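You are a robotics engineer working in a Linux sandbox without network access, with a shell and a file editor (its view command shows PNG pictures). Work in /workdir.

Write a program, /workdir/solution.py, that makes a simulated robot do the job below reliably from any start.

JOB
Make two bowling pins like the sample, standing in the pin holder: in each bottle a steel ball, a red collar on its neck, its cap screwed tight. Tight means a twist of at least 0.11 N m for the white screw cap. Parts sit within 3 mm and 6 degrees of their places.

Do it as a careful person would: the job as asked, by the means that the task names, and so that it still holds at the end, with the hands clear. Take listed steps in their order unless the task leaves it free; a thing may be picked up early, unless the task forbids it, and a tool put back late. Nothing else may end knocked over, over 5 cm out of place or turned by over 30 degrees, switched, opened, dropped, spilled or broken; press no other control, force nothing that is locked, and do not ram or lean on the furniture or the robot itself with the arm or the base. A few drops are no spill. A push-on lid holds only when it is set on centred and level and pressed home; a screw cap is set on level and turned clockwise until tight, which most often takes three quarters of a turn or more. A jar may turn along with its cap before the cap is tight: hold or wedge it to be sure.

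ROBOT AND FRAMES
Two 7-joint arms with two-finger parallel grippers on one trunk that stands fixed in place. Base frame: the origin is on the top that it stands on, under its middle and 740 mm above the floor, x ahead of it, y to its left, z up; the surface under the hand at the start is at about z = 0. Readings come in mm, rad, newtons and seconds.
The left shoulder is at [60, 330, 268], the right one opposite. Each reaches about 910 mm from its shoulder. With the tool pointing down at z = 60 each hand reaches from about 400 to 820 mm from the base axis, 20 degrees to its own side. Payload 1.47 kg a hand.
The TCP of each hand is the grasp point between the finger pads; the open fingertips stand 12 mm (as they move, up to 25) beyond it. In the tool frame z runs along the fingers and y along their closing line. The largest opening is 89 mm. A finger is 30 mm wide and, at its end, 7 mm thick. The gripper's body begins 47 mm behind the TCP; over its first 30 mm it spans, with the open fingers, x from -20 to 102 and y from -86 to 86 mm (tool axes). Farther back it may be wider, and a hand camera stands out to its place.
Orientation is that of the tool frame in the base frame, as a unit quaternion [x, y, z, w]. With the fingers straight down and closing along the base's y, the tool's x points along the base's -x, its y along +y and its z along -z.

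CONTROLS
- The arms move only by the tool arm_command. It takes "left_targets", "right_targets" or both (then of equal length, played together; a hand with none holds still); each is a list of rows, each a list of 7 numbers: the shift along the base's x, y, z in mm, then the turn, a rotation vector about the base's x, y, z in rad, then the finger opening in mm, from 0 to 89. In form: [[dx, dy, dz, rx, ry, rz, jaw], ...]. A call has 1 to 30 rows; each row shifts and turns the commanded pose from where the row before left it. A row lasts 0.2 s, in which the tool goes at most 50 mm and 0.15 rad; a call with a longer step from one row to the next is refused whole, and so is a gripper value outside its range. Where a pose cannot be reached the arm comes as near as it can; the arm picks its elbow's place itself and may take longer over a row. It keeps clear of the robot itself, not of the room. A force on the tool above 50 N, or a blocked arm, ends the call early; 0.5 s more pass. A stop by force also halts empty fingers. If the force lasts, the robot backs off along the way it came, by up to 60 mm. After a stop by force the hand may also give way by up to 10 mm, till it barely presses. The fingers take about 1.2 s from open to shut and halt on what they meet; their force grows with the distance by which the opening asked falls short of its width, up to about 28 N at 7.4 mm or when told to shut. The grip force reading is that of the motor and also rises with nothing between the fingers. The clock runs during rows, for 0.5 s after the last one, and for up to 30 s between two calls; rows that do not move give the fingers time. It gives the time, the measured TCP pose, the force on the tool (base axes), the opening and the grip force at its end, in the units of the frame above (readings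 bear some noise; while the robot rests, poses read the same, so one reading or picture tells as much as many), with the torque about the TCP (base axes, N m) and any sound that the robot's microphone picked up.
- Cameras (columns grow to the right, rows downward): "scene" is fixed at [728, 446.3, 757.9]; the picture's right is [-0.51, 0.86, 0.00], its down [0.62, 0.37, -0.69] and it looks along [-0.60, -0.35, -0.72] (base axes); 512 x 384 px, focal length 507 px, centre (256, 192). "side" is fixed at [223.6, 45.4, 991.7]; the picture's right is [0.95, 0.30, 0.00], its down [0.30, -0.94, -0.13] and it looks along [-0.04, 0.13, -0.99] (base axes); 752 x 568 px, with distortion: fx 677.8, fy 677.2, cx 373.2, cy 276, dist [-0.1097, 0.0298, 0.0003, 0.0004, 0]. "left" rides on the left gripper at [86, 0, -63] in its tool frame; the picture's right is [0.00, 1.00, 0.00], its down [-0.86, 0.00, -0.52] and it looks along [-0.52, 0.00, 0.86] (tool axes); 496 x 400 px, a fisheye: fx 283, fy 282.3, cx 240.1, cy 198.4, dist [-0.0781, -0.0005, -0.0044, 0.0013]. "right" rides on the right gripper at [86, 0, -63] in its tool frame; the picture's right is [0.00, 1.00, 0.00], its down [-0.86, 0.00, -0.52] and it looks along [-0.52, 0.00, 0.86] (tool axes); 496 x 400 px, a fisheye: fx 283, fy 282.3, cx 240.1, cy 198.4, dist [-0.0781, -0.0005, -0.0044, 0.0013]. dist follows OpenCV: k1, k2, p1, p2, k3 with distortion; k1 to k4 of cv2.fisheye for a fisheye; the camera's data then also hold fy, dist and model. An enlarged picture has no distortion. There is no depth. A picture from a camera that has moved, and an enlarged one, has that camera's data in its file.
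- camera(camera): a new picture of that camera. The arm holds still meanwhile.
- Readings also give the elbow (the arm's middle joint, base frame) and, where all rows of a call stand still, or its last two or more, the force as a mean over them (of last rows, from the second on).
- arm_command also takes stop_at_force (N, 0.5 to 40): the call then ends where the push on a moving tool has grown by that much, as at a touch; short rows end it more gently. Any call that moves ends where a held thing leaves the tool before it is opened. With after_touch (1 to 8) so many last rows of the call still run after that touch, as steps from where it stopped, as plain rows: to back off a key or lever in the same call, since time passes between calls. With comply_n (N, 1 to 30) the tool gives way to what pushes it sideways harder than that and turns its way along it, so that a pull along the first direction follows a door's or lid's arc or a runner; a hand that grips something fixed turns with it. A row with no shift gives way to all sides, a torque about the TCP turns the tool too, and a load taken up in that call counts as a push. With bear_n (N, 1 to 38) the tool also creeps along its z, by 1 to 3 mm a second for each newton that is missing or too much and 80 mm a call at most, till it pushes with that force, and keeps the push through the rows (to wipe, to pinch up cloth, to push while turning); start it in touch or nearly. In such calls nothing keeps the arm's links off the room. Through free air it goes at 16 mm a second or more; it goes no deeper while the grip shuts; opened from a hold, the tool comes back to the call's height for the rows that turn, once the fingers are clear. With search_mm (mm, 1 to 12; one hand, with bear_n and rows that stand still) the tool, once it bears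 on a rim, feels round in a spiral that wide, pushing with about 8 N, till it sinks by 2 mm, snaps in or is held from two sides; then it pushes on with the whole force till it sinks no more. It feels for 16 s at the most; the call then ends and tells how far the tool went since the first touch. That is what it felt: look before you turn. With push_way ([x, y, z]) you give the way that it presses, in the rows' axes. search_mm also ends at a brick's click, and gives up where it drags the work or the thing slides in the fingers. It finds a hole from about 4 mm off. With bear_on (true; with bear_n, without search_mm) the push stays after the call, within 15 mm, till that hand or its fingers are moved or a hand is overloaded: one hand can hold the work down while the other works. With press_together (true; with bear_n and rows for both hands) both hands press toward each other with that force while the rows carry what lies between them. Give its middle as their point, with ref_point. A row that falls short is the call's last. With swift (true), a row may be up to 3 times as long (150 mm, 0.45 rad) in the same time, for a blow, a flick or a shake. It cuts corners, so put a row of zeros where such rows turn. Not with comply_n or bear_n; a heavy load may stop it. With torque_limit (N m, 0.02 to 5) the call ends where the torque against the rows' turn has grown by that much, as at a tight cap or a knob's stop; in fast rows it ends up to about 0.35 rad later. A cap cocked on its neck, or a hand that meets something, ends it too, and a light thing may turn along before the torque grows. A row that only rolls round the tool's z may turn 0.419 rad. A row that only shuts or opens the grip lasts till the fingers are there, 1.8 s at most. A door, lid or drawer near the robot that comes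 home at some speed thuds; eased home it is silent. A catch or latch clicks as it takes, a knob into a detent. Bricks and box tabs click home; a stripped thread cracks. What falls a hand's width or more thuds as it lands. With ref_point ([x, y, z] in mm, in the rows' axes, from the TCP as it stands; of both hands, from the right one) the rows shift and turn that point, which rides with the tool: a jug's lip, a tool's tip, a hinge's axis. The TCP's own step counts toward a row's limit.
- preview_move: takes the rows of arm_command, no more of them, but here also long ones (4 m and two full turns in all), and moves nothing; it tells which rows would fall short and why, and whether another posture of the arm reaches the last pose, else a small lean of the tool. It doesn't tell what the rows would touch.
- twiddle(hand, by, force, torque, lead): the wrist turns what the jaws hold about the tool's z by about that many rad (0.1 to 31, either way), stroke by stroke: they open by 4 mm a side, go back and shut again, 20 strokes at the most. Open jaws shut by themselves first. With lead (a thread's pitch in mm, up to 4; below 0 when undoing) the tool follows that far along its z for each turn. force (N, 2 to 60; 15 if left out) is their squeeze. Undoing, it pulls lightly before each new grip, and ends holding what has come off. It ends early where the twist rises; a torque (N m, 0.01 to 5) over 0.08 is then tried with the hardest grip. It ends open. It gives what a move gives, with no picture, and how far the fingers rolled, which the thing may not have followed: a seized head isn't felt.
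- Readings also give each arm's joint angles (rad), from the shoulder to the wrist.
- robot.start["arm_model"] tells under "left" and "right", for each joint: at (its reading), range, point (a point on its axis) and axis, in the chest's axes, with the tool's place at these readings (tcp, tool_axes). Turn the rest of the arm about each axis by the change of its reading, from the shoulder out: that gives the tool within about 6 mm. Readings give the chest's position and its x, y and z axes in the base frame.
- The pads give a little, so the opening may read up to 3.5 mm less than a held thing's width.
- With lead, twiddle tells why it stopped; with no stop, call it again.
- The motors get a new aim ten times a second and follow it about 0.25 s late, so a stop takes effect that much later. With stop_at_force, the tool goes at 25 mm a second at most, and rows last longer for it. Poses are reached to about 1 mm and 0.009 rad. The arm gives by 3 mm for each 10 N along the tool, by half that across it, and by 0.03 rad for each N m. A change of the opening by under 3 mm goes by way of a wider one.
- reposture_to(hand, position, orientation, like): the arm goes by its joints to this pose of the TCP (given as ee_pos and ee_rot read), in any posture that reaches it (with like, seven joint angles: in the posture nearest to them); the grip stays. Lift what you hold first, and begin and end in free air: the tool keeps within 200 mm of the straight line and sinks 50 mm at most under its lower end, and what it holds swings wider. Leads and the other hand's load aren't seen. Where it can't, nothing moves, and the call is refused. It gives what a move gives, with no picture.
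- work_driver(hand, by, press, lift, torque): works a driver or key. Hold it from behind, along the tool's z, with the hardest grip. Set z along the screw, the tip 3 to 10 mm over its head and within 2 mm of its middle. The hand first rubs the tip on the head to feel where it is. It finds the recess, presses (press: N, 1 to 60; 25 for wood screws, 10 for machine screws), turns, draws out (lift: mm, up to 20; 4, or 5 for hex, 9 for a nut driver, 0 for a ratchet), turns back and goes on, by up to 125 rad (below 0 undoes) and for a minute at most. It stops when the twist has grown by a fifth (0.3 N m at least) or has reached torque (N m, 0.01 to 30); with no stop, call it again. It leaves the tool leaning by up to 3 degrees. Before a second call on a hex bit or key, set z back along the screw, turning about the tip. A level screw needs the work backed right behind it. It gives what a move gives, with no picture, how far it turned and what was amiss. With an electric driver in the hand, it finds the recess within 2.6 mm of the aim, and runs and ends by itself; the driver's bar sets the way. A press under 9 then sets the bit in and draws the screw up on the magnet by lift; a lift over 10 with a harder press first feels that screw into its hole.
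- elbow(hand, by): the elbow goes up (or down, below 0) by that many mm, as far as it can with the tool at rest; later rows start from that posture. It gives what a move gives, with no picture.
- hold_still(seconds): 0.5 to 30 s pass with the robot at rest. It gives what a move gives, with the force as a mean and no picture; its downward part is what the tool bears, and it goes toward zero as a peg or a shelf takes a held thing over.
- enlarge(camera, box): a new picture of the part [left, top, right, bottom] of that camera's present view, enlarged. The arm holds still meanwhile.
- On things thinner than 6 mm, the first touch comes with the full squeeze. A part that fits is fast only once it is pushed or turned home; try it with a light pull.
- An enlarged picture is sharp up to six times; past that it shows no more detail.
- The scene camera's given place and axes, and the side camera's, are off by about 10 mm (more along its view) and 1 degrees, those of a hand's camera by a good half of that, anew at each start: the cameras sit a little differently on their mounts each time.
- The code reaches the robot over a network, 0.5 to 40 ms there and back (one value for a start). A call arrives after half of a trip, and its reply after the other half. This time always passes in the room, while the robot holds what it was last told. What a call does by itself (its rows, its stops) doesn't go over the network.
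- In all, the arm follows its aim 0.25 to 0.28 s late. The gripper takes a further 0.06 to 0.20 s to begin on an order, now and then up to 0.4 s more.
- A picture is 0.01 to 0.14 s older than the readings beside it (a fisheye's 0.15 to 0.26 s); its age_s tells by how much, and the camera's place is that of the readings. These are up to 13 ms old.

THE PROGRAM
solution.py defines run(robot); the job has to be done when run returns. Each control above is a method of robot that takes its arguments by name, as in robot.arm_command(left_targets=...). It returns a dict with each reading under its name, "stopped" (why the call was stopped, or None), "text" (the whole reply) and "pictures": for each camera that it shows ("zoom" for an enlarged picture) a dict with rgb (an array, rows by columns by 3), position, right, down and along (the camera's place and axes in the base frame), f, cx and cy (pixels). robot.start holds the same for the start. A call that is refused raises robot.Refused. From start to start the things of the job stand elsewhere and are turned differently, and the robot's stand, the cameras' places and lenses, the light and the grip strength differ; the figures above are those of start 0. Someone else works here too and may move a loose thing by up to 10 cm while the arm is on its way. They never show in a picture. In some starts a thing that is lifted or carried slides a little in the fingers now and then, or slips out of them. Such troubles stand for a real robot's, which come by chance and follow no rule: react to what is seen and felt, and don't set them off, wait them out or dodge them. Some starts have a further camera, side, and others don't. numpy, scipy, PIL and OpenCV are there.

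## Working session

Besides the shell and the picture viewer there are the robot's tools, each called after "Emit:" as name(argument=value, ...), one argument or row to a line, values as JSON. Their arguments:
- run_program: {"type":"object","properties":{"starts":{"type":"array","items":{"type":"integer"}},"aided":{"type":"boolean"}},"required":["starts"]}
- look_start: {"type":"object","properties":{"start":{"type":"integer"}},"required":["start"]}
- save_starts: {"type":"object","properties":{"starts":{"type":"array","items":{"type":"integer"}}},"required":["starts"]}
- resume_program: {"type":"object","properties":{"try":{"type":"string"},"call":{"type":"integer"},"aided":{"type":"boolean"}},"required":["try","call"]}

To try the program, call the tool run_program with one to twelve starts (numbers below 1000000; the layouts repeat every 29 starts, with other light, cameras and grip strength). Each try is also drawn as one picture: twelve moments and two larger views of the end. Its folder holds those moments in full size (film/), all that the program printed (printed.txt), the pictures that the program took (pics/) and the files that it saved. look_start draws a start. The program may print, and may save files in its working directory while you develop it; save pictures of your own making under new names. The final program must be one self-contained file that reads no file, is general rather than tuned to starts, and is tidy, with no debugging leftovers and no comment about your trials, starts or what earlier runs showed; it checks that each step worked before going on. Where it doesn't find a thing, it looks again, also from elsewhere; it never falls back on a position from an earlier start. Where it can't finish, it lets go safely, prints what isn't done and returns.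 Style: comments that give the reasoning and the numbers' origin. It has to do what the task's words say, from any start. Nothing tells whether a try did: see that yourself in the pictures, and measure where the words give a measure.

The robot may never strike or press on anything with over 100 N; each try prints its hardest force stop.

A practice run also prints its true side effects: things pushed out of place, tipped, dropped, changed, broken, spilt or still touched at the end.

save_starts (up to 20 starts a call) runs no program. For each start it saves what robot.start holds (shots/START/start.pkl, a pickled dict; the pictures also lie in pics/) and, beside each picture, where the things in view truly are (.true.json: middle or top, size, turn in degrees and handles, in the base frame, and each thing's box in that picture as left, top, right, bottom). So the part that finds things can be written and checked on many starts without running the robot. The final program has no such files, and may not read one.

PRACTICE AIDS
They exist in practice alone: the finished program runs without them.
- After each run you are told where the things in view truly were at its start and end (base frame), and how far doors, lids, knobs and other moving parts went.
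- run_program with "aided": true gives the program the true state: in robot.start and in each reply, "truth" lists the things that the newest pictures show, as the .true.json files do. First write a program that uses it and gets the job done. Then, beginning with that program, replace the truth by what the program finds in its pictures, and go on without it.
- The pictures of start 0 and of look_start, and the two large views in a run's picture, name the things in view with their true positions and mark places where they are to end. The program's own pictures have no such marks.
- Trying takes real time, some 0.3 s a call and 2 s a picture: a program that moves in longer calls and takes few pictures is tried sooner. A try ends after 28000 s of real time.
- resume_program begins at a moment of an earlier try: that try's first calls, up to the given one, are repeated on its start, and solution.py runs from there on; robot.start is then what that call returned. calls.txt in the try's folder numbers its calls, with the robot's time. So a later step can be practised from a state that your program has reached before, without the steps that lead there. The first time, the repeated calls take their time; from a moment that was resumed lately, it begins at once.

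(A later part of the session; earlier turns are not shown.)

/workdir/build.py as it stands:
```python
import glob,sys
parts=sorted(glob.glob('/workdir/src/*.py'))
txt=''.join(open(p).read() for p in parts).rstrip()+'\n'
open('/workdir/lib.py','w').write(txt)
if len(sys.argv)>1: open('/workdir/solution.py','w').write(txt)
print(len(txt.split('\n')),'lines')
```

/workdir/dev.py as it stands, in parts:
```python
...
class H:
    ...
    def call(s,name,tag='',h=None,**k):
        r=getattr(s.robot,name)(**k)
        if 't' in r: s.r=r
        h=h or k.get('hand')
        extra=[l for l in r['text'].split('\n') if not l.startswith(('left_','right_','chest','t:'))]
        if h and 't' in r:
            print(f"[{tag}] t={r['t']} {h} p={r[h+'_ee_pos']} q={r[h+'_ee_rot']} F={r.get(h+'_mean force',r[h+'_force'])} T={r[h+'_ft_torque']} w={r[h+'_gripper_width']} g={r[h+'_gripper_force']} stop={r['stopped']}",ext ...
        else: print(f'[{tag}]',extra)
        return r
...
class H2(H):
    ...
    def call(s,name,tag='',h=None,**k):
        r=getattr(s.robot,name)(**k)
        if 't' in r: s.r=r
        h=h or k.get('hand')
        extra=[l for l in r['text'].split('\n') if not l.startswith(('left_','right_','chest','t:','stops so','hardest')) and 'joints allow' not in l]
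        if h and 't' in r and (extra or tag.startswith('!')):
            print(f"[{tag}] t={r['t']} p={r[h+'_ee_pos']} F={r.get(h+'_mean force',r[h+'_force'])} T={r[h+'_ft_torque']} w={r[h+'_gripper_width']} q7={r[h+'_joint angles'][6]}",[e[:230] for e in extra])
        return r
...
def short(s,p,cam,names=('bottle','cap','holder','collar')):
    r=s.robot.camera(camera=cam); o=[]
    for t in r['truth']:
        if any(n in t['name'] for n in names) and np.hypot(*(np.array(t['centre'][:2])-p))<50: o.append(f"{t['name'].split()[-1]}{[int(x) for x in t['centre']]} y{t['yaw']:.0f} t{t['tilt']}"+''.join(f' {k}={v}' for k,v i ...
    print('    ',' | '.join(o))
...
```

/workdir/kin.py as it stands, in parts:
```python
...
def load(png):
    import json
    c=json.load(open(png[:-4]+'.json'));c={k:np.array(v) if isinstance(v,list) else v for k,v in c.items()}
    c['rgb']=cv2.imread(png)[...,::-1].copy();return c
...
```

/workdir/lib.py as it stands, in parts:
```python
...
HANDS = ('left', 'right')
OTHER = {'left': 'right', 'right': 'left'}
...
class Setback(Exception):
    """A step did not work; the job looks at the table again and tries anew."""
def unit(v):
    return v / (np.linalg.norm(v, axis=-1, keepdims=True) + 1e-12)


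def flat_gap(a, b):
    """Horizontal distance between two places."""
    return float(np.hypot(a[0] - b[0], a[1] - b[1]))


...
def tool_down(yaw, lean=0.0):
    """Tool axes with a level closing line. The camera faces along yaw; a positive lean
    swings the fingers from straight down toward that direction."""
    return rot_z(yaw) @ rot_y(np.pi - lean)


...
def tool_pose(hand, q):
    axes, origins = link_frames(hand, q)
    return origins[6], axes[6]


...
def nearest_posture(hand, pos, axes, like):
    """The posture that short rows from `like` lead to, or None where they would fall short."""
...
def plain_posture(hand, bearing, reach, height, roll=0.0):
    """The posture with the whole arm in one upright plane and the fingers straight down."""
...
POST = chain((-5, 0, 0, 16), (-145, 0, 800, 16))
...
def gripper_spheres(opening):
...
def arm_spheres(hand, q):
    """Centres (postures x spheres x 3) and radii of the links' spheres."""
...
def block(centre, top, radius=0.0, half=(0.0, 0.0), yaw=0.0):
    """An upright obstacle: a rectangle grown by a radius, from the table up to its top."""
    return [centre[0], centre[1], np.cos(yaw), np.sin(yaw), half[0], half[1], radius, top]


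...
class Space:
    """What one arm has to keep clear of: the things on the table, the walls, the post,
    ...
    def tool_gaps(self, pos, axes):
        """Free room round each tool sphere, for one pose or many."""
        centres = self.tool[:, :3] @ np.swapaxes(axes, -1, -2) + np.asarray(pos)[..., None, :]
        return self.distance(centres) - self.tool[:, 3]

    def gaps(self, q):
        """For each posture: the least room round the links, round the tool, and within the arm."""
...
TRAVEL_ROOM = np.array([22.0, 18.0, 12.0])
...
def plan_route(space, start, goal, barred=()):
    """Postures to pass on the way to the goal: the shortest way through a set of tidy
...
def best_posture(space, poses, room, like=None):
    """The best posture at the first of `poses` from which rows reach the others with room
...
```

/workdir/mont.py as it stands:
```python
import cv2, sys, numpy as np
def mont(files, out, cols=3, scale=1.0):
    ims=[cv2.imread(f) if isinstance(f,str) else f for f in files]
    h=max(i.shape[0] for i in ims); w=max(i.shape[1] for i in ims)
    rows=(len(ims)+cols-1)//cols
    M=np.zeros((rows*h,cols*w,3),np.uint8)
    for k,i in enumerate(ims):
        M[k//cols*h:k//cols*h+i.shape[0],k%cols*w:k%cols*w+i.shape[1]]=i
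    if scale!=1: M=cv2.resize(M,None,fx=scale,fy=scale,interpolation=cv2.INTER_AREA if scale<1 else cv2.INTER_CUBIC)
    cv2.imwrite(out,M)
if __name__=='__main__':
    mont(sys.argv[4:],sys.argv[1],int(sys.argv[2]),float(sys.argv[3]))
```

View /workdir/v/a.png

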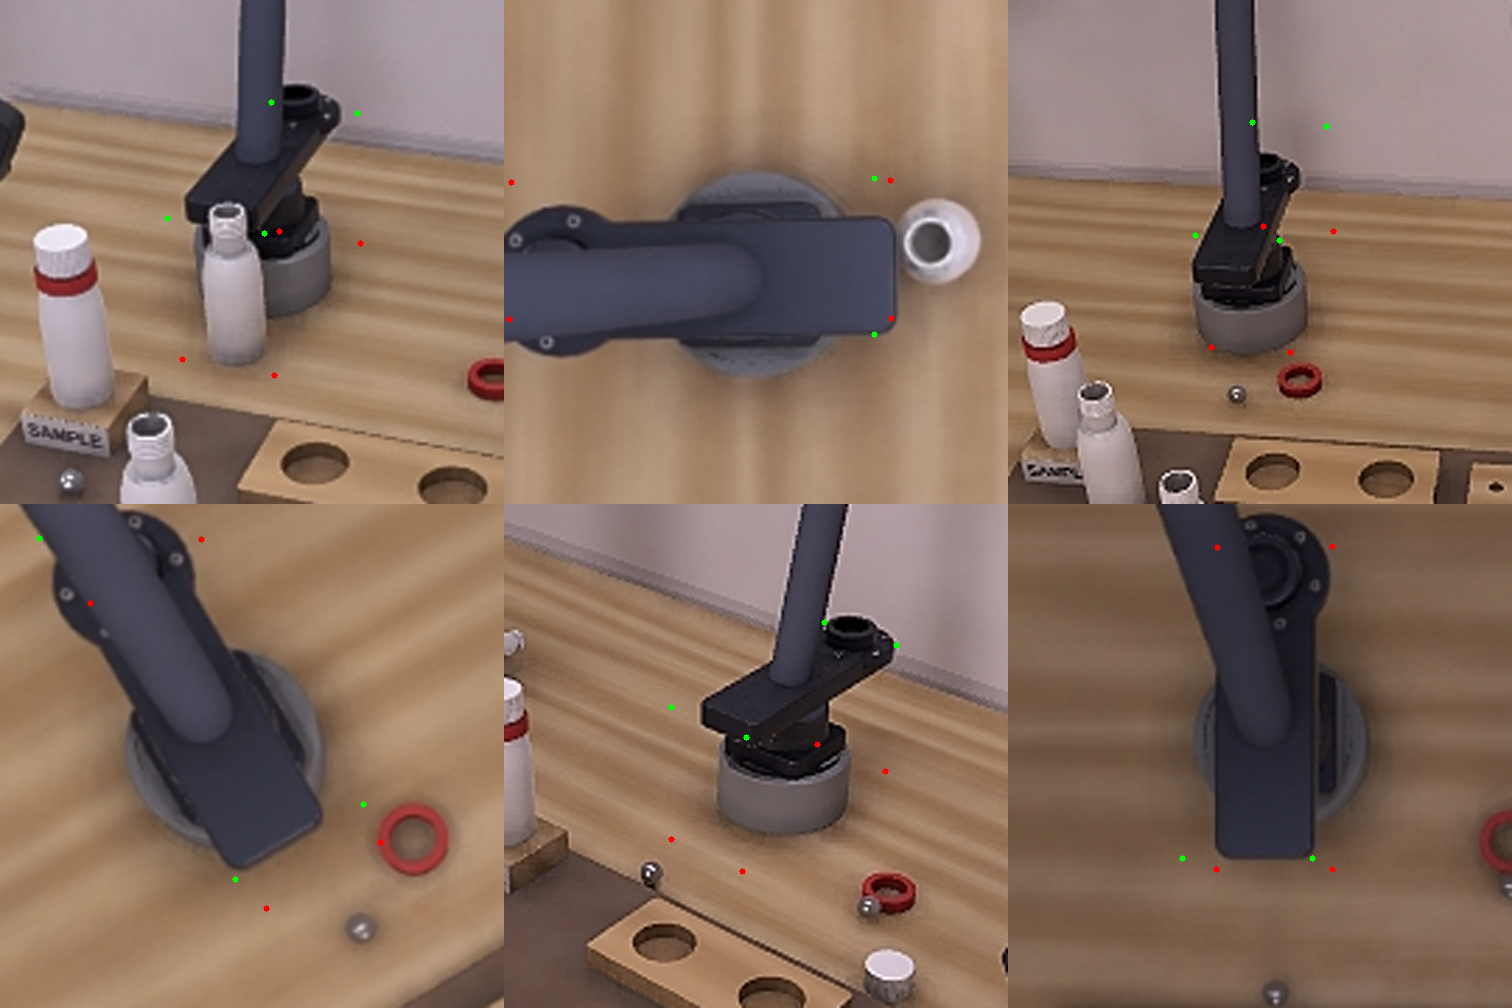

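```bash
cd /workdir; cat > src/c_camera.py <<'EOF'
# ---------------------------------------------------------------- pictures

CAMERA_AT = np.array([86.0, 0, -63])  # the hand camera's place in the tool frame


class View:
    """A picture with its camera. `fix` is the camera's mounting error in its own axes
    (shift, rotation vector); `robot` holds spheres round the robot as it stood."""

    def __init__(self, picture, hand=None, fix=np.zeros(6), robot=None):
        self.rgb = np.asarray(picture['rgb'])
        self.hand, self.robot = hand, robot
        self.focal = np.array([picture['f'], picture.get('fy', picture['f'])], float)
        self.centre = np.array([picture['cx'], picture['cy']], float)
        self.fisheye = np.array(picture['dist']) if picture.get('model') == 'fisheye' else None
        given = np.array([picture['right'], picture['down'], picture['along']], float).T
        self.given = np.array(picture['position'], float), Rotation.from_matrix(given).as_matrix()
        self.correct(fix)

    def correct(self, fix):
        pos, axes = self.given
        self.pos, self.axes = pos + axes @ fix[:3], axes @ Rotation.from_rotvec(fix[3:]).as_matrix()

    def bend(self, angle):
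        k, square = self.fisheye, angle ** 2
        return 1 + square * (k[0] + square * (k[1] + square * (k[2] + square * k[3])))

    def project(self, points):
        v = (np.asarray(points, float) - self.pos) @ self.axes
        if self.fisheye is None:
            scale = 1 / np.maximum(v[..., 2], 1e-3)
        else:
            off_axis = np.hypot(v[..., 0], v[..., 1]) + 1e-9
            angle = np.arctan2(off_axis, v[..., 2])
            scale = angle * self.bend(np.minimum(angle, 1.2)) / off_axis
        return v[..., :2] * scale[..., None] * self.focal + self.centre

    def rays(self, pixels):
        u = (np.asarray(pixels, float) - self.centre) / self.focal
        if self.fisheye is None:
            return unit(np.concatenate([u, np.ones_like(u[..., :1])], -1)) @ self.axes.T
        bent = angle = np.linalg.norm(u, axis=-1, keepdims=True) + 1e-12
        for _ in range(6):
            angle = bent / self.bend(angle)
        return np.concatenate([u / bent * np.sin(angle), np.cos(angle)], -1) @ self.axes.T

    def at_height(self, pixels, z):
        rays = self.rays(pixels)
        return self.pos + rays * (z - self.pos[2]) / np.minimum(rays[..., 2:], -1e-3)

    def sample(self, image, points):
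        """An image's values where the points show, zero outside of it."""
        uv = self.project(points).astype(np.float32)
        flat = uv.reshape(-1, 2)
        flat = np.pad(flat, ((0, -len(flat) % 512), (0, 0))).reshape(-1, 512, 2)
        values = cv2.remap(image, flat, None, cv2.INTER_LINEAR).reshape((-1,) + image.shape[2:])
        return values[:uv.size // 2].reshape(uv.shape[:-1] + image.shape[2:])


EOF
cat > src/e_rig.py <<'EOF'
# ---------------------------------------------------------------- the robot

NO_LOAD = np.zeros((0, 4))
OPEN = 89.0
# Out of the other arm's way, and clear of the walls wherever the robot's stand is.
PARKED = {'left': (0.85, 340, 330), 'right': (-0.15, 360, 330)}


class Rig:
    """The two arms and their cameras. `obstacles(without)` gives the blocks on the table."""

    def __init__(self, robot, obstacles):
        self.robot, self.obstacles, self.last = robot, obstacles, robot.start
        self.jaw = {hand: min(OPEN, self.width(hand)) for hand in HANDS}
        self.aim = {hand: self.pose(hand) for hand in HANDS}
        self.load = dict.fromkeys(HANDS, NO_LOAD)
        self.fix = dict.fromkeys(HANDS, np.zeros(6))
        self.walls = (-170.0, 830.0)

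    def call(self, name, **arguments):
        reply = getattr(self.robot, name)(**arguments)
        if 'left_ee_pos' in reply:
            self.last = reply
        return reply

    def pose(self, hand):
        return np.array(self.last[hand + '_ee_pos']), Rotation.from_quat(self.last[hand + '_ee_rot']).as_matrix()

    def joints(self, hand):
        return np.array(self.last[hand + '_joint angles'])

    def width(self, hand):
        return self.last[hand + '_gripper_width']

    def spheres(self, hand, q=None, opening=None):
        """The whole arm with its gripper, as it stands or in a given posture."""
        q = self.joints(hand) if q is None else q
        centres, radii = arm_spheres(hand, q)
        pos, axes = tool_pose(hand, q)
        tool = gripper_spheres(self.width(hand) if opening is None else opening)
        return np.vstack([np.c_[centres[0], radii], np.c_[tool[:, :3] @ axes.T + pos, tool[:, 3]]])

    def space(self, hand, opening=None, load=None, without=(), other=None):
        tool = np.vstack([gripper_spheres(self.width(hand) if opening is None else opening),
                          self.load[hand] if load is None else load])
        other = self.spheres(OTHER[hand]) if other is None else other
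        return Space(hand, tool, self.obstacles(without), other, self.walls)

    def travel(self, hand, goal):
        """Go to a posture by the joints, along a checked route."""
        barred = []
        for _ in range(5):
            route = plan_route(self.space(hand), self.joints(hand), goal, barred)
            if route is None:
                break
            for q in route:
                start, (pos, axes) = self.joints(hand), tool_pose(hand, q)
                try:
                    reply = self.call('reposture_to', hand=hand, position=pos.tolist(), like=q.tolist(),
                                      orientation=Rotation.from_matrix(axes).as_quat().tolist())
                except self.robot.Refused:
                    barred.append([start, q])
                    break
                self.aim[hand] = pos, axes
                if reply['stopped']:
                    self.aim[hand] = self.pose(hand)
                    raise Setback(f'the {hand} arm was stopped on its way: {reply["stopped"]}')
            else:
                return
        raise Setback(f'no free way for the {hand} arm')

    def park(self, hand):
        goal = plain_posture(hand, *PARKED[hand], np.clip(self.joints(hand)[6], -2.6, 2.6))
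        if abs(goal - self.joints(hand)).max() > 0.15:
            self.travel(hand, goal)

    def rows(self, hand, rows, **options):
        reply = self.call('arm_command', **{hand + '_targets': np.array(rows, float).tolist()}, **options)
        pos, axes = self.aim[hand]
        for row in rows:
            pos, axes = pos + row[:3], Rotation.from_rotvec(row[3:6]).as_matrix() @ axes
        self.jaw[hand] = rows[-1][6]
        # Rows count from the commanded pose, which is lost where the tool stopped or gave way.
        lost = reply['stopped'] or 'bear_n' in options or np.linalg.norm(pos - self.pose(hand)[0]) > 4
        self.aim[hand] = self.pose(hand) if lost else (pos, axes)
        return reply

    def move(self, hand, pos, axes=None, step=30.0, **options):
        """A straight move, with one row of rest so that a picture after it is sharp."""
        start, start_axes = self.aim[hand]
        shift = pos - start
        turn = np.zeros(3) if axes is None else Rotation.from_matrix(axes @ start_axes.T).as_rotvec()
        count = int(min(29, max(np.linalg.norm(shift) / step, np.linalg.norm(turn) / 0.12) + 1))
        row, rest = np.r_[shift / count, turn / count, self.jaw[hand]], np.r_[np.zeros(6), self.jaw[hand]]
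        return self.rows(hand, [row] * count + [rest], **options)

    def grip(self, hand, opening):
        return self.rows(hand, [np.r_[np.zeros(6), opening]] * 2)

    def view(self, picture, hand):
        return View(picture, hand, self.fix[hand], np.vstack([POST] + [self.spheres(h) for h in HANDS]))

    def look(self, hand):
        """A picture from a hand at rest: pictures are up to 0.26 s older than the readings."""
        self.call('hold_still', seconds=0.5)
        return self.view(self.call('camera', camera=hand)['pictures'][hand], hand)


EOF
python3 build.py; cat > solution.py <<'EOF'
import sys,pickle,time; sys.path.insert(0,'/workdir')
from lib import *
SURVEY={'right':[((230,-20,290),0,0),((290,40,300),90,-15),((330,120,280),180,10),((250,150,290),-90,-15)],
 'left':[((330,250,290),0,-15),((300,380,290),90,0),((340,470,280),180,10),((260,520,290),-90,-15)]}
def run(robot):
    rig=Rig(robot,lambda without:[block((300,200),150,half=(250,500))]); out=[]
    for h in('right','left'):
        rig.park(OTHER[h])
        for p,yaw,lean in SURVEY[h]:
            b=best_posture(rig.space(h),[(np.array(p,float),tool_down(np.radians(yaw),np.radians(lean)))],TRAVEL_ROOM,rig.joints(h))
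            if b is None: print('no posture',h,p); continue
            rig.travel(h,b[1][0]); rig.call('hold_still',seconds=0.5); r=rig.call('camera',camera=h)
            e=np.abs(rig.joints(h)-b[1][0]).max()
            if e>0.1: print(h,p,np.round(b[1][0],2),np.round(rig.joints(h),2))
            out.append(dict(hand=h,pic=r['pictures'][h],truth=r['truth'],robot=rig.view(r['pictures'][h],h).robot,last={k:v for k,v in rig.last.items() if k.startswith(HANDS)}))
    pickle.dump(out,open('survey.pkl','wb'))
EOF
```

```text
505 lines
```

Emit:
run_program(
  starts=[17,12],
  aided=true,
)

```text
start 17: the program ran to its end; ended at 41 s after 26 calls; force stops 0; side effects: none; picture: runs/018_start17/film.png
truly, at the start (base frame, mm): empty white bottle middle [324.0, 66.0, 62.0], turned 96.0 degrees; steel ball middle [266.0, -24.0, 14.0], turned 33.0 degrees; red collar middle [80.0, 196.0, 5.0], turned 126.0 degrees; empty white bottle middle [90.0, 14.0, 56.0], turned -37.0 degrees; steel ball middle [411.0, 69.0, 8.0], turned -140.0 degrees; red collar middle [208.0, 399.0, 11.0], turned 166.0 degrees; white screw cap middle [405.0, 117.0, 10.0], turned -138.0 degrees; white screw cap middle [344.0, 370.0, 16.0], turned 54.0 degrees; red t-shirt middle [298.0, 580.0, 22.0]; pin work board middle [260.0, 160.0, 73.0], turned 90.0 degrees; pin holder middle [220.0, 160.0, 15.0], turned 90.0 degrees; green long-sleeved shirt middle [269.0, -251.0, 26.0]
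truly, at the end (base frame, mm): empty white bottle middle [324.0, 66.0, 62.0], turned 96.0 degrees; steel ball middle [266.0, -24.0, 14.0], turned 33.0 degrees; red collar middle [80.0, 196.0, 5.0], turned 126.0 degrees; empty white bottle middle [90.0, 14.0, 56.0], turned -37.0 degrees; steel ball middle [411.0, 69.0, 8.0], turned -140.0 degrees; red collar middle [208.0, 399.0, 11.0], turned 166.0 degrees; white screw cap middle [405.0, 117.0, 10.0], turned -138.0 degrees; white screw cap middle [344.0, 370.0, 16.0], turned 54.0 degrees; red t-shirt middle [298.0, 580.0, 22.0]; folded t-shirt middle [39.0, 550.0, 31.0], turned 91.0 degrees; folded t-shirt middle [39.0, 558.0, 10.0], turned 89.0 degrees; green long-sleeved shirt middle [269.0, -251.0, 26.0]
right (290, 40, 300) [ 1.01  0.05  0.07  1.75 -0.12  1.57  2.67] [ 0.88  0.04  0.2   1.76 -0.13  1.57  2.67]
right (250, 150, 290) [ 1.24 -0.05 -0.08  2.    0.12  0.96 -0.47] [ 0.96 -0.06  0.19  2.    0.14  0.96 -0.48]
left (300, 380, 290) [-1.15 -1.07  0.57  2.49  0.5   1.63 -2.39] [-1.05 -1.02  0.52  2.5   0.44  1.59 -2.32]

start 12: the program ran to its end; ended at 42 s after 27 calls; force stops 0; side effects: none; picture: runs/018_start12/film.png
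truly, at the start (base frame, mm): empty white bottle middle [117.0, 111.0, 56.0], turned -165.0 degrees; steel ball middle [225.0, 475.0, 14.0], turned 85.0 degrees; red collar middle [31.0, 464.0, 5.0], turned -146.0 degrees; empty white bottle middle [84.0, 216.0, 56.0], turned -154.0 degrees; steel ball middle [258.0, 584.0, 8.0], turned 2.0 degrees; red collar middle [113.0, 407.0, 5.0], turned -95.0 degrees; white screw cap middle [379.0, 388.0, 10.0], turned 10.0 degrees; white screw cap middle [326.0, 239.0, 16.0], turned 13.0 degrees; folded t-shirt middle [39.0, 700.0, 31.0], turned 91.0 degrees; green long-sleeved shirt middle [269.0, -101.0, 26.0]; folded t-shirt middle [40.0, 708.0, 10.0], turned 89.0 degrees; pin work board middle [260.0, 310.0, 73.0], turned 90.0 degrees; red t-shirt middle [298.0, 730.0, 22.0]; pin holder middle [220.0, 310.0, 15.0], turned 90.0 degrees
truly, at the end (base frame, mm): empty white bottle middle [117.0, 111.0, 56.0], turned -165.0 degrees; steel ball middle [225.0, 475.0, 14.0], turned 85.0 degrees; red collar middle [31.0, 464.0, 5.0], turned -146.0 degrees; empty white bottle middle [84.0, 216.0, 56.0], turned -154.0 degrees; steel ball middle [258.0, 584.0, 8.0], turned 2.0 degrees; red collar middle [113.0, 407.0, 5.0], turned -95.0 degrees; white screw cap middle [379.0, 388.0, 10.0], turned 10.0 degrees; white screw cap middle [326.0, 239.0, 16.0], turned 13.0 degrees; red t-shirt middle [298.0, 730.0, 22.0]; pin holder middle [220.0, 310.0, 15.0], turned 90.0 degrees; pin work board middle [260.0, 310.0, 73.0], turned 90.0 degrees; folded t-shirt middle [39.0, 700.0, 31.0], turned 91.0 degrees; folded t-shirt middle [40.0, 708.0, 10.0], turned 89.0 degrees; green long-sleeved shirt middle [269.0, -101.0, 26.0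]
right (290, 40, 300) [ 1.01  0.05  0.07  1.75 -0.12  1.57  2.67] [ 0.9   0.04  0.19  1.76 -0.13  1.57  2.67]
right (250, 150, 290) [ 1.24 -0.05 -0.08  2.    0.12  0.96 -0.47] [ 1.13 -0.05  0.03  1.99  0.13  0.97 -0.48]
left (300, 380, 290) [-1.22 -1.11  0.6   2.49  0.53  1.67 -2.44] [-1.11 -1.05  0.55  2.5   0.48  1.61 -2.37]
```

```bash
cd /workdir; ls runs | tail -2; cat runs/018*/calls.txt | tr '\n' ';'; python3 mont.py v/a.png 4 0.8 $(ls runs/018*/pics/*.png | grep -v 000_) $(ls runs/019*/pics/*.png | grep -v 000_)
```

```text
018_start12
018_start17
1 2.5 s reposture_to;2 4.2 s reposture_to;3 5.3 s hold_still;4 5.3 s camera;5 11.5 s reposture_to;6 12.5 s hold_still;7 12.5 s camera;8 15.3 s reposture_to;9 16.3 s hold_still;10 16.4 s camera;11 18.8 s reposture_to;12 19.8 s hold_still;13 19.8 s camera;14 22.3 s reposture_to;15 28.9 s reposture_to;16 29.9 s hold_still;17 29.9 s camera;18 31.6 s reposture_to;19 33.3 s reposture_to;20 34.3 s hold_still;21 34.3 s camera;22 37.4 s reposture_to;23 38.4 s hold_still;24 38.4 s camera;25 40.5 s reposture_to;26 41.5 s hold_still;27 41.6 s camera;1 1.9 s reposture_to;2 4.3 s reposture_to;3 5.3 s hold_still;4 5.3 s camera;5 12.2 s reposture_to;6 13.3 s hold_still;7 13.3 s camera;8 16.1 s reposture_to;9 17.1 s hold_still;10 17.1 s camera;11 19.5 s reposture_to;12 20.6 s hold_still;13 20.6 s camera;14 23.4 s reposture_to;15 25.4 s reposture_to;16 26.4 s hold_still;17 26.4 s camera;18 32.7 s reposture_to;19 33.8 s hold_still;20 33.8 s camera;21 36.8 s reposture_to;22 37.8 s hold_still;23 37.8 s camera;24 40.0 s reposture_to;25 41.0 s hold_still;26 41.0 s camera;ls: cannot access 'runs/019*/pics/*.png': No such file or directory
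```

View /workdir/v/a.png

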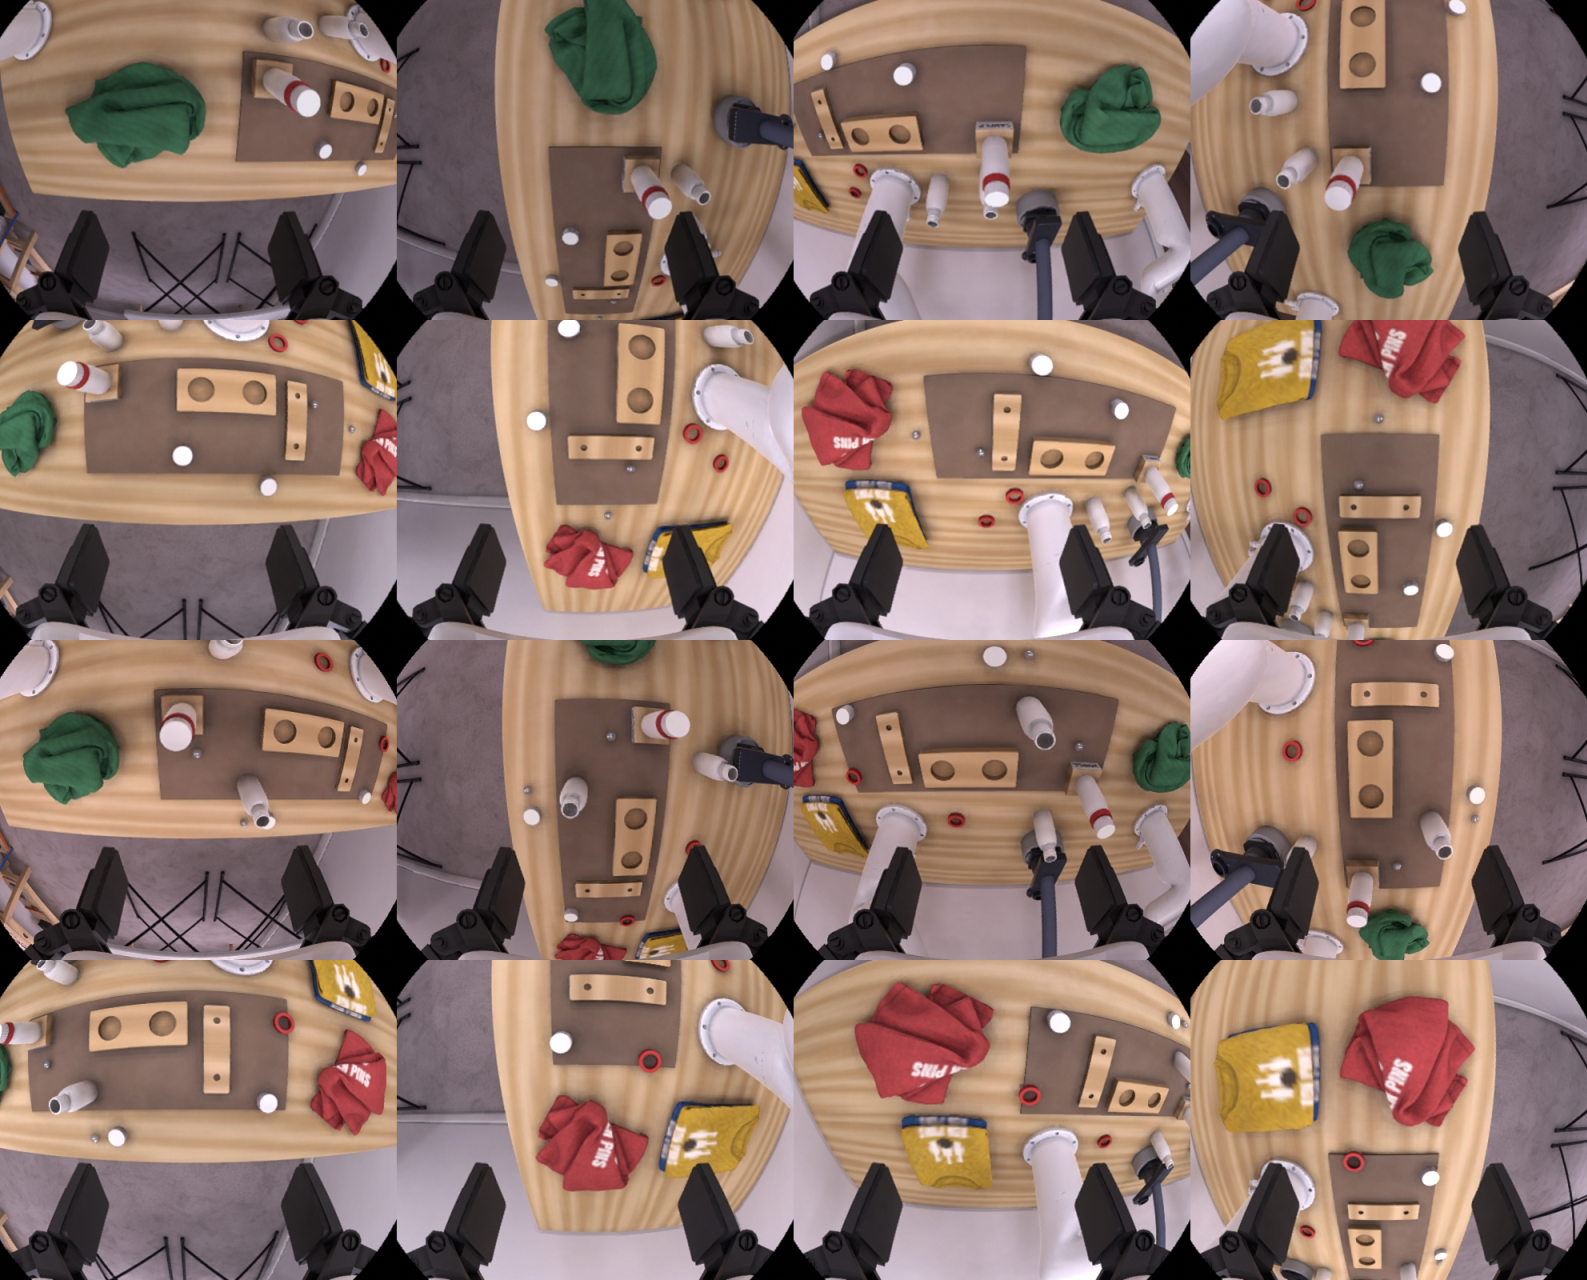

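```bash
cd /workdir; cat > dv.py <<'EOF'
import time,pickle
from lib import *
np.set_printoptions(precision=2,suppress=True,linewidth=150)
class DRig(Rig):
    times={}
    def call(self,name,**k):
        t=time.time(); r=super().call(name,**k); self.times.setdefault(name,[]).append(time.time()-t)
        extra=[l for l in r['text'].split('\n') if not l.startswith(('left_','right_','chest','t:','stops so','hardest')) and 'joints allow' not in l]
        if extra and name not in('camera','enlarge'): print('   <',name,[e[:200] for e in extra])
        return r
    def show(self,h,tag=''):
        r=self.last; print(tag,h,'t',r['t'],r[h+'_ee_pos'],'F',r.get(h+'_mean force',r[h+'_force']),'T',r[h+'_ft_torque'],'w',r[h+'_gripper_width'],'q7',r[h+'_joint angles'][6])
    def report(self): print({k:(len(v),round(sum(v),1)) for k,v in self.times.items()})
    def true(self,p,cam='side',names=('bottle','cap','holder')):
        r=self.robot.camera(camera=cam); o=[]
        for t in r['truth']:
            if any(n in t['name'] for n in names) and flat_gap(t['centre'],p)<50: o.append(f"{t['name'].split()[-1]}{[int(x) for x in t['centre']]} y{t['yaw']:.0f} t{t['tilt']}")
        print('    ',' | '.join(o))
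EOF
cat > solution.py <<'EOF'
import sys; sys.path.insert(0,'/workdir')
from dv import *
def run(robot):
    B=np.array([220,148.,0]); R,L='right','left'
    obst=[block((260,110),6,half=(100,250)),block((220,105),24,half=(35,80)),block((260,225),22,half=(75,20)),block((190,-105),145,25),block((136,-44),112,20),block((298,530),70,110)]
    rig=DRig(robot,lambda without:obst+([] if without else [block(B,128,20)])); rig.walls=(-170,810)
    rig.grip(R,50); rig.move(R,rig.pose(R)[0]+[0,0,80]); top=rig.joints(R)
    swept=np.vstack([rig.spheres(R,np.r_[nearest_posture(R,B+[0,0,140],rig.pose(R)[1],top)[:6],a],45) for a in np.arange(-3,3.2,.4)])
    best=None
    for yaw in np.radians(np.arange(0,360,15)):
        A=tool_down(yaw,-np.pi/2); P=B+[0,0,64]
        sp=rig.space(L,62,without=[1],other=swept)
        b=best_posture(sp,[(P,A),(P-70*A[:,2],A)],np.array([15,5,10]),rig.joints(L))
        print(round(np.degrees(yaw)),round(float(sp.tool_gaps(P,A).min())),b and (round(b[0],1),b[1][0],sp.gaps(b[1][0])))
        if b and(best is None or b[0]<best[0]): best=(*b,P,A)
    _,qs,P,A=best
    rig.grip(L,62); rig.travel(L,qs[1]); print(rig.joints(L)); rig.look(L)
    rig.move(L,P,step=15); rig.show(L); rig.grip(L,0); rig.show(L); rig.true(B,R); rig.look(L); robot.camera(camera='scene')
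    rig.report()
EOF
```

```text
(no output)
```

Emit:
resume_program(
  try="016_start25",
  call=114,
  aided=true,
)

```text
start 25: the program crashed; ended at 133 s after 2 calls; force stops 0; side effects: none; picture: runs/019_start25/film.png
truly, at the start (base frame, mm): empty white bottle middle [399.0, -32.0, 56.0], turned -49.0 degrees; steel ball middle [377.0, 277.0, 8.0], turned -126.0 degrees; red collar middle [113.0, 230.0, 5.0], turned 71.0 degrees; empty white bottle middle [136.0, -44.0, 56.0], turned 14.0 degrees; steel ball middle [395.0, 76.0, 8.0], turned -104.0 degrees; red collar middle [344.0, 99.0, 11.0], turned -97.0 degrees; white screw cap middle [256.0, 278.0, 16.0], turned -14.0 degrees; white screw cap middle [149.0, 85.0, 13.0], turned 60.0 degrees; red t-shirt middle [298.0, 530.0, 22.0]; pin work board middle [260.0, 110.0, 73.0], turned 90.0 degrees; pin holder middle [220.0, 110.0, 15.0], turned 90.0 degrees
truly, at the end (base frame, mm): empty white bottle middle [222.0, 148.0, 68.0], turned -83.0 degrees; steel ball middle [377.0, 277.0, 8.0], turned -126.0 degrees; red collar middle [113.0, 230.0, 5.0], turned 71.0 degrees; empty white bottle middle [136.0, -44.0, 56.0], turned 14.0 degrees; red collar middle [222.0, 147.0, 101.0], turned -133.0 degrees; white screw cap middle [222.0, 148.0, 119.0], turned -100.0 degrees; white screw cap middle [148.0, 85.0, 13.0], turned 60.0 degrees; pin holder middle [220.0, 105.0, 15.0], turned 90.0 degrees; pin work board middle [260.0, 110.0, 73.0], turned 90.0 degrees; red t-shirt middle [298.0, 530.0, 22.0]; folded t-shirt middle [39.0, 500.0, 31.0], turned 91.0 degrees; folded t-shirt middle [39.0, 508.0, 10.0], turned 89.0 degrees
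0 -6 None
15 -6 None
30 -14 None
45 -22 None
60 -22 None
75 -22 None
90 -21 None
105 -22 None
120 -8 None
135 -3 None
150 0 None
165 0 None
180 0 None
195 0 None
210 -24 None
225 -34 None
240 -29 None
255 -25 None
270 -24 None
285 -24 None
300 -8 None
315 -6 None
330 -6 None
345 -6 None
Traceback (most recent call last):
  File "solution.py", line 16, in run
    _,qs,P,A=best
    ^^^^^^^^
TypeError: cannot unpack non-iterable NoneType object
```

```bash
cd /workdir; d=$(ls -d runs/019*); head -12 $d/printed.txt; python3 mont.py v/a.png 4 0.8 $(ls $d/pics/*.png | tail -4)
```

```text
0 -6 None
15 -6 None
30 -14 None
45 -22 None
60 -22 None
75 -22 None
90 -21 None
105 -22 None
120 -8 None
135 -3 None
150 0 None
165 0 Nonels: cannot access 'runs/019_start25/pics/*.png': No such file or directory
Traceback (most recent call last):
  File "/workdir/mont.py", line 12, in <module>
    mont(sys.argv[4:],sys.argv[1],int(sys.argv[2]),float(sys.argv[3]))
    ~~~~^^^^^^^^^^^^^^^^^^^^^^^^^^^^^^^^^^^^^^^^^^^^^^^^^^^^^^^^^^^^^^
  File "/workdir/mont.py", line 4, in mont
    h=max(i.shape[0] for i in ims); w=max(i.shape[1] for i in ims)
ValueError: max() iterable argument is empty
```

View /workdir/v/a.png

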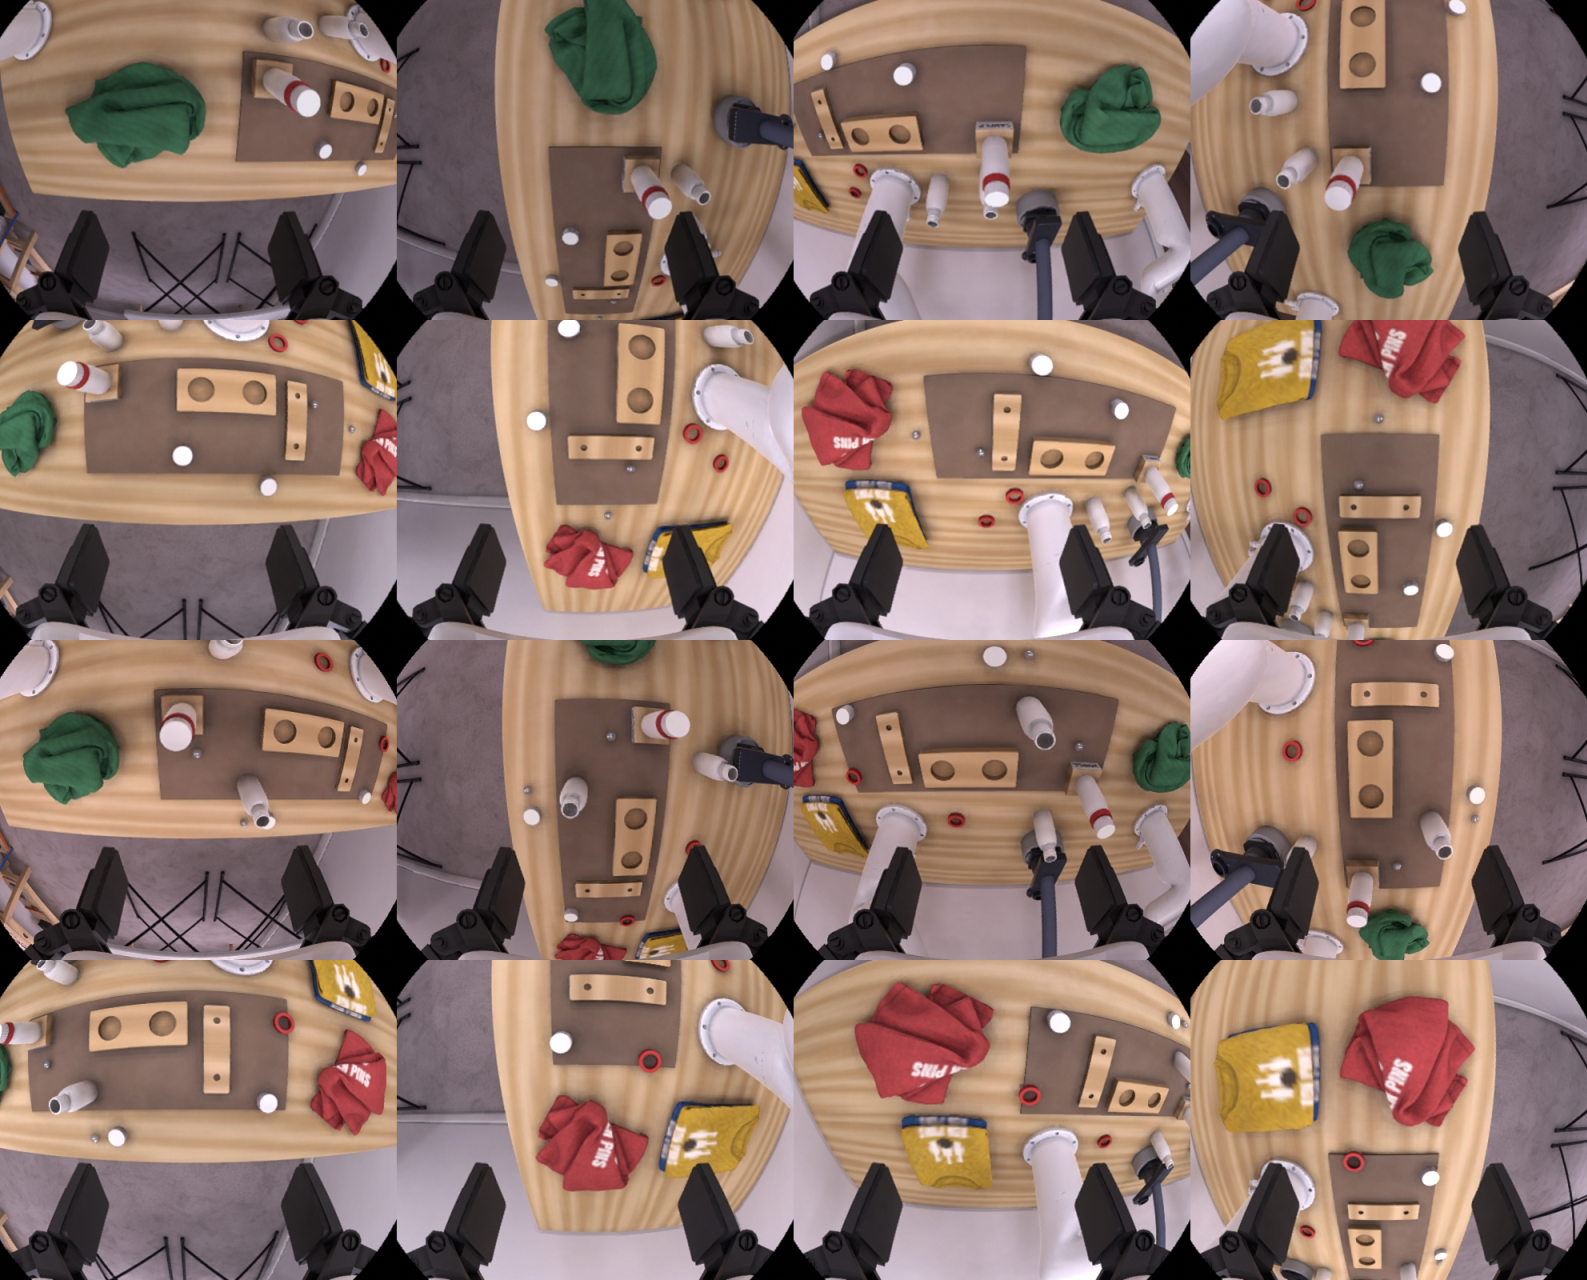

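```bash
cd /workdir; sed -i 's/P=B+\[0,0,64\]/P=B+[0,0,75]-10*A[:,2]/; s/np.array(\[15,5,10\])/np.array([15,3,10])/; s/B=np.array(\[220,148.,0\])/B=np.array([222,148.,0])/' solution.py
```

```text
(no output)
```

Emit:
resume_program(
  try="016_start25",
  call=114,
  aided=true,
)

```text
start 25: the program crashed; ended at 145 s after 12 calls; force stops 0; side effects: none; picture: runs/020_start25/film.png
truly, at the start (base frame, mm): empty white bottle middle [399.0, -32.0, 56.0], turned -49.0 degrees; steel ball middle [377.0, 277.0, 8.0], turned -126.0 degrees; red collar middle [113.0, 230.0, 5.0], turned 71.0 degrees; empty white bottle middle [136.0, -44.0, 56.0], turned 14.0 degrees; steel ball middle [395.0, 76.0, 8.0], turned -104.0 degrees; red collar middle [344.0, 99.0, 11.0], turned -97.0 degrees; white screw cap middle [256.0, 278.0, 16.0], turned -14.0 degrees; white screw cap middle [149.0, 85.0, 13.0], turned 60.0 degrees; red t-shirt middle [298.0, 530.0, 22.0]; pin work board middle [260.0, 110.0, 73.0], turned 90.0 degrees; pin holder middle [220.0, 110.0, 15.0], turned 90.0 degrees
truly, at the end (base frame, mm): empty white bottle middle [222.0, 148.0, 68.0], turned -83.0 degrees; steel ball middle [377.0, 277.0, 8.0], turned -126.0 degrees; red collar middle [113.0, 230.0, 5.0], turned 71.0 degrees; empty white bottle middle [136.0, -44.0, 56.0], turned 14.0 degrees; red collar middle [222.0, 147.0, 101.0], turned -133.0 degrees; white screw cap middle [222.0, 148.0, 119.0], turned -100.0 degrees; white screw cap middle [148.0, 85.0, 13.0], turned 60.0 degrees; pin holder middle [220.0, 105.0, 15.0], turned 90.0 degrees; pin work board middle [260.0, 110.0, 73.0], turned 90.0 degrees; red t-shirt middle [298.0, 530.0,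 22.0]; folded t-shirt middle [39.0, 500.0, 31.0], turned 91.0 degrees; folded t-shirt middle [39.0, 508.0, 10.0], turned 89.0 degrees
0 5 (2.3, array([-0.3 ,  0.99,  0.7 ,  1.97,  0.11,  1.8 , -2.54]), array([[ 33.  ,   5.  , 131.48]]))
15 5 (2.3, array([-0.5 ,  0.95,  0.72,  2.12,  0.2 ,  1.65, -2.54]), array([[ 33.  ,   5.  , 131.47]]))
30 -11 None
45 -11 None
60 -11 None
75 -9 None
90 -6 None
105 -9 None
120 -2 None
135 6 None
150 7 None
165 6 None
180 6 None
195 6 None
210 -30 None
225 -39 None
240 -38 None
255 -30 None
270 -13 None
285 -13 None
300 1 None
315 5 (2.9, array([ 0.2 ,  1.09,  0.69,  1.71, -0.21,  2.14, -2.65]), array([[ 28.03,   5.  , 101.12]]))
330 5 (2.5, array([ 0.03,  1.09,  0.71,  1.76, -0.11,  2.05, -2.57]), array([[ 32.33,   5.  , 118.22]]))
345 5 (2.3, array([-0.13,  1.05,  0.71,  1.85,  0.  ,  1.93, -2.54]), array([[ 33.  ,   5.  , 131.47]]))
Traceback (most recent call last):
  File "solution.py", line 17, in run
    rig.grip(L,62); rig.travel(L,qs[1]); print(rig.joints(L)); rig.look(L)
                    ~~~~~~~~~~^^^^^^^^^
  File "/workdir/lib.py", line 468, in travel
    raise Setback(f'no free way for the {hand} arm')
lib.Setback: no free way for the left arm
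```

```bash
cd /workdir; d=$(ls -d runs/020*); head -14 $d/printed.txt; python3 mont.py v/a.png 4 0.8 $(ls $d/pics/*.png | tail -4); tail -3 $d/calls.txt
```

```text
0 5 (2.3, array([-0.3 ,  0.99,  0.7 ,  1.97,  0.11,  1.8 , -2.54]), array([[ 33.  ,   5.  , 131.48]]))
15 5 (2.3, array([-0.5 ,  0.95,  0.72,  2.12,  0.2 ,  1.65, -2.54]), array([[ 33.  ,   5.  , 131.47]]))
30 -11 None
45 -11 None
60 -11 None
75 -9 None
90 -6 None
105 -9 None
120 -2 None
135 6 None
150 7 None
165 6 None
180 6 None
195 6 None
119 140.4 s reposture_to
120 142.4 s reposture_to
121 144.6 s reposture_tols: cannot access 'runs/020_start25/pics/*.png': No such file or directory
Traceback (most recent call last):
  File "/workdir/mont.py", line 12, in <module>
    mont(sys.argv[4:],sys.argv[1],int(sys.argv[2]),float(sys.argv[3]))
    ~~~~^^^^^^^^^^^^^^^^^^^^^^^^^^^^^^^^^^^^^^^^^^^^^^^^^^^^^^^^^^^^^^
  File "/workdir/mont.py", line 4, in mont
    h=max(i.shape[0] for i in ims); w=max(i.shape[1] for i in ims)
ValueError: max() iterable argument is empty
```

```bash
cd /workdir; d=$(ls -d runs/020*); tail -12 $d/calls.txt; ls $d $d/film
```

```text
110 126.3 s arm_command
111 126.3 s camera
112 127.8 s arm_command
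113 127.9 s camera
114 129.4 s arm_command
115 131.4 s arm_command
116 132.7 s arm_command
117 138.0 s arm_command
118 139.2 s reposture_to
119 140.4 s reposture_to
120 142.4 s reposture_to
121 144.6 s reposture_to
runs/020_start25:
calls.txt
film
film.png
printed.txt
solution.py

runs/020_start25/film:
00_128s.png
01_128s.png
02_128s.png
03_138s.png
04_138s.png
05_138s.png
06_138s.png
07_138s.png
08_138s.png
09_145s.png
10_145s.png
11_145s.png
```

View /workdir/runs/020_start25/film.png

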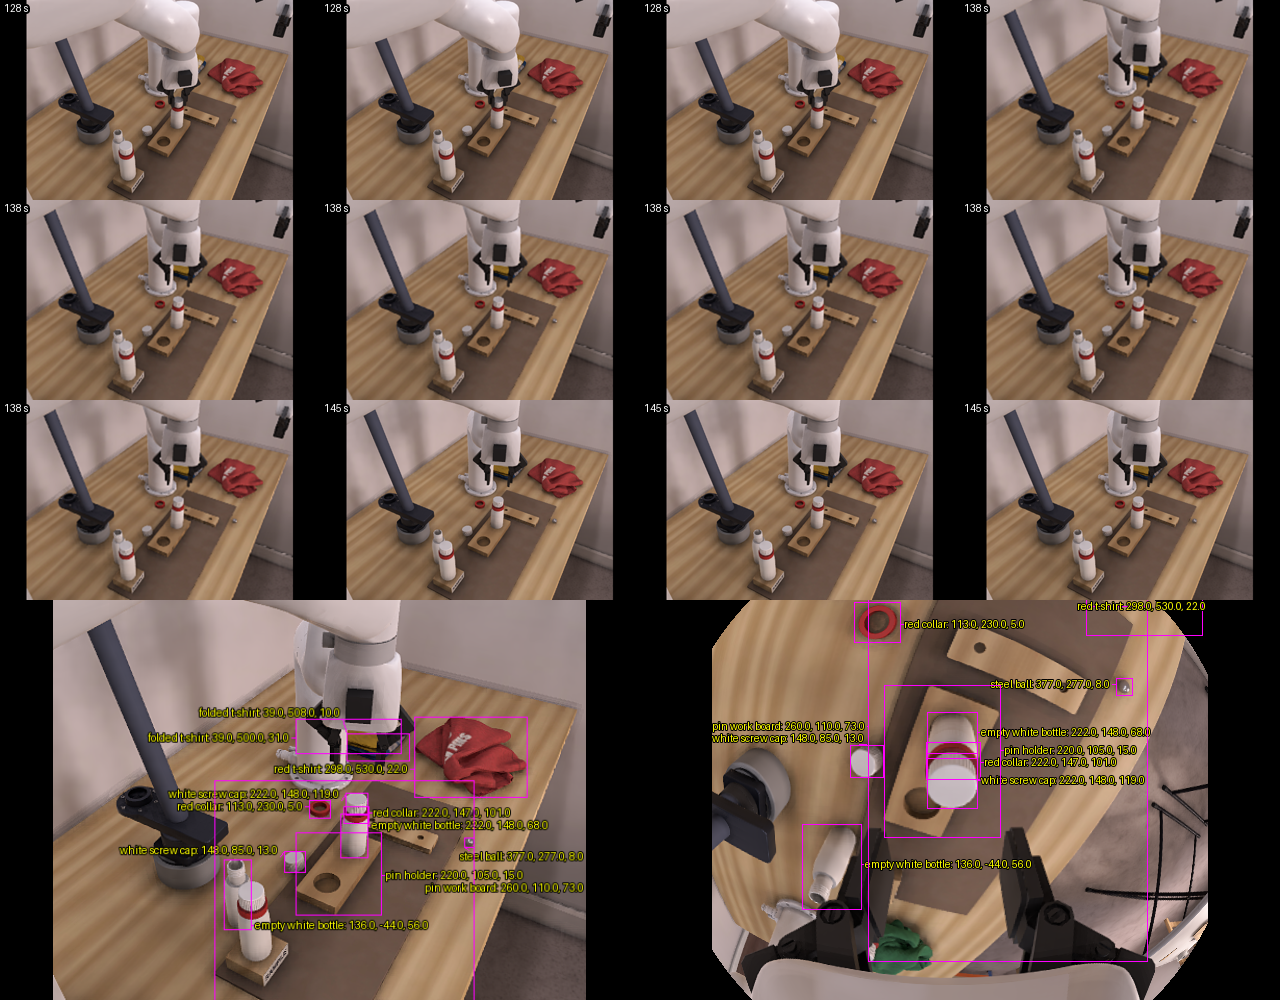

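```bash
cd /workdir; python3 - <<'EOF'
s=open('dv.py').read()
s=s.replace("t=time.time(); r=super().call(name,**k); self.times","t=time.time()\n        try: r=super().call(name,**k)\n        except self.robot.Refused as e:\n            print('   REFUSED',name,str(e)[:300],np.round(k.get('like',0),2),np.round(k.get('position',0)),'from',self.joints(k.get('hand','left'))); raise\n        self.times")
open('dv.py','w').write(s)
s=open('solution.py').read()
s=s.replace("        print(round(np","        0 and print(round(np").replace("range(0,360,15)","range(0,10,15)")
open('solution.py','w').write(s)
EOF
```

```text
(no output)
```

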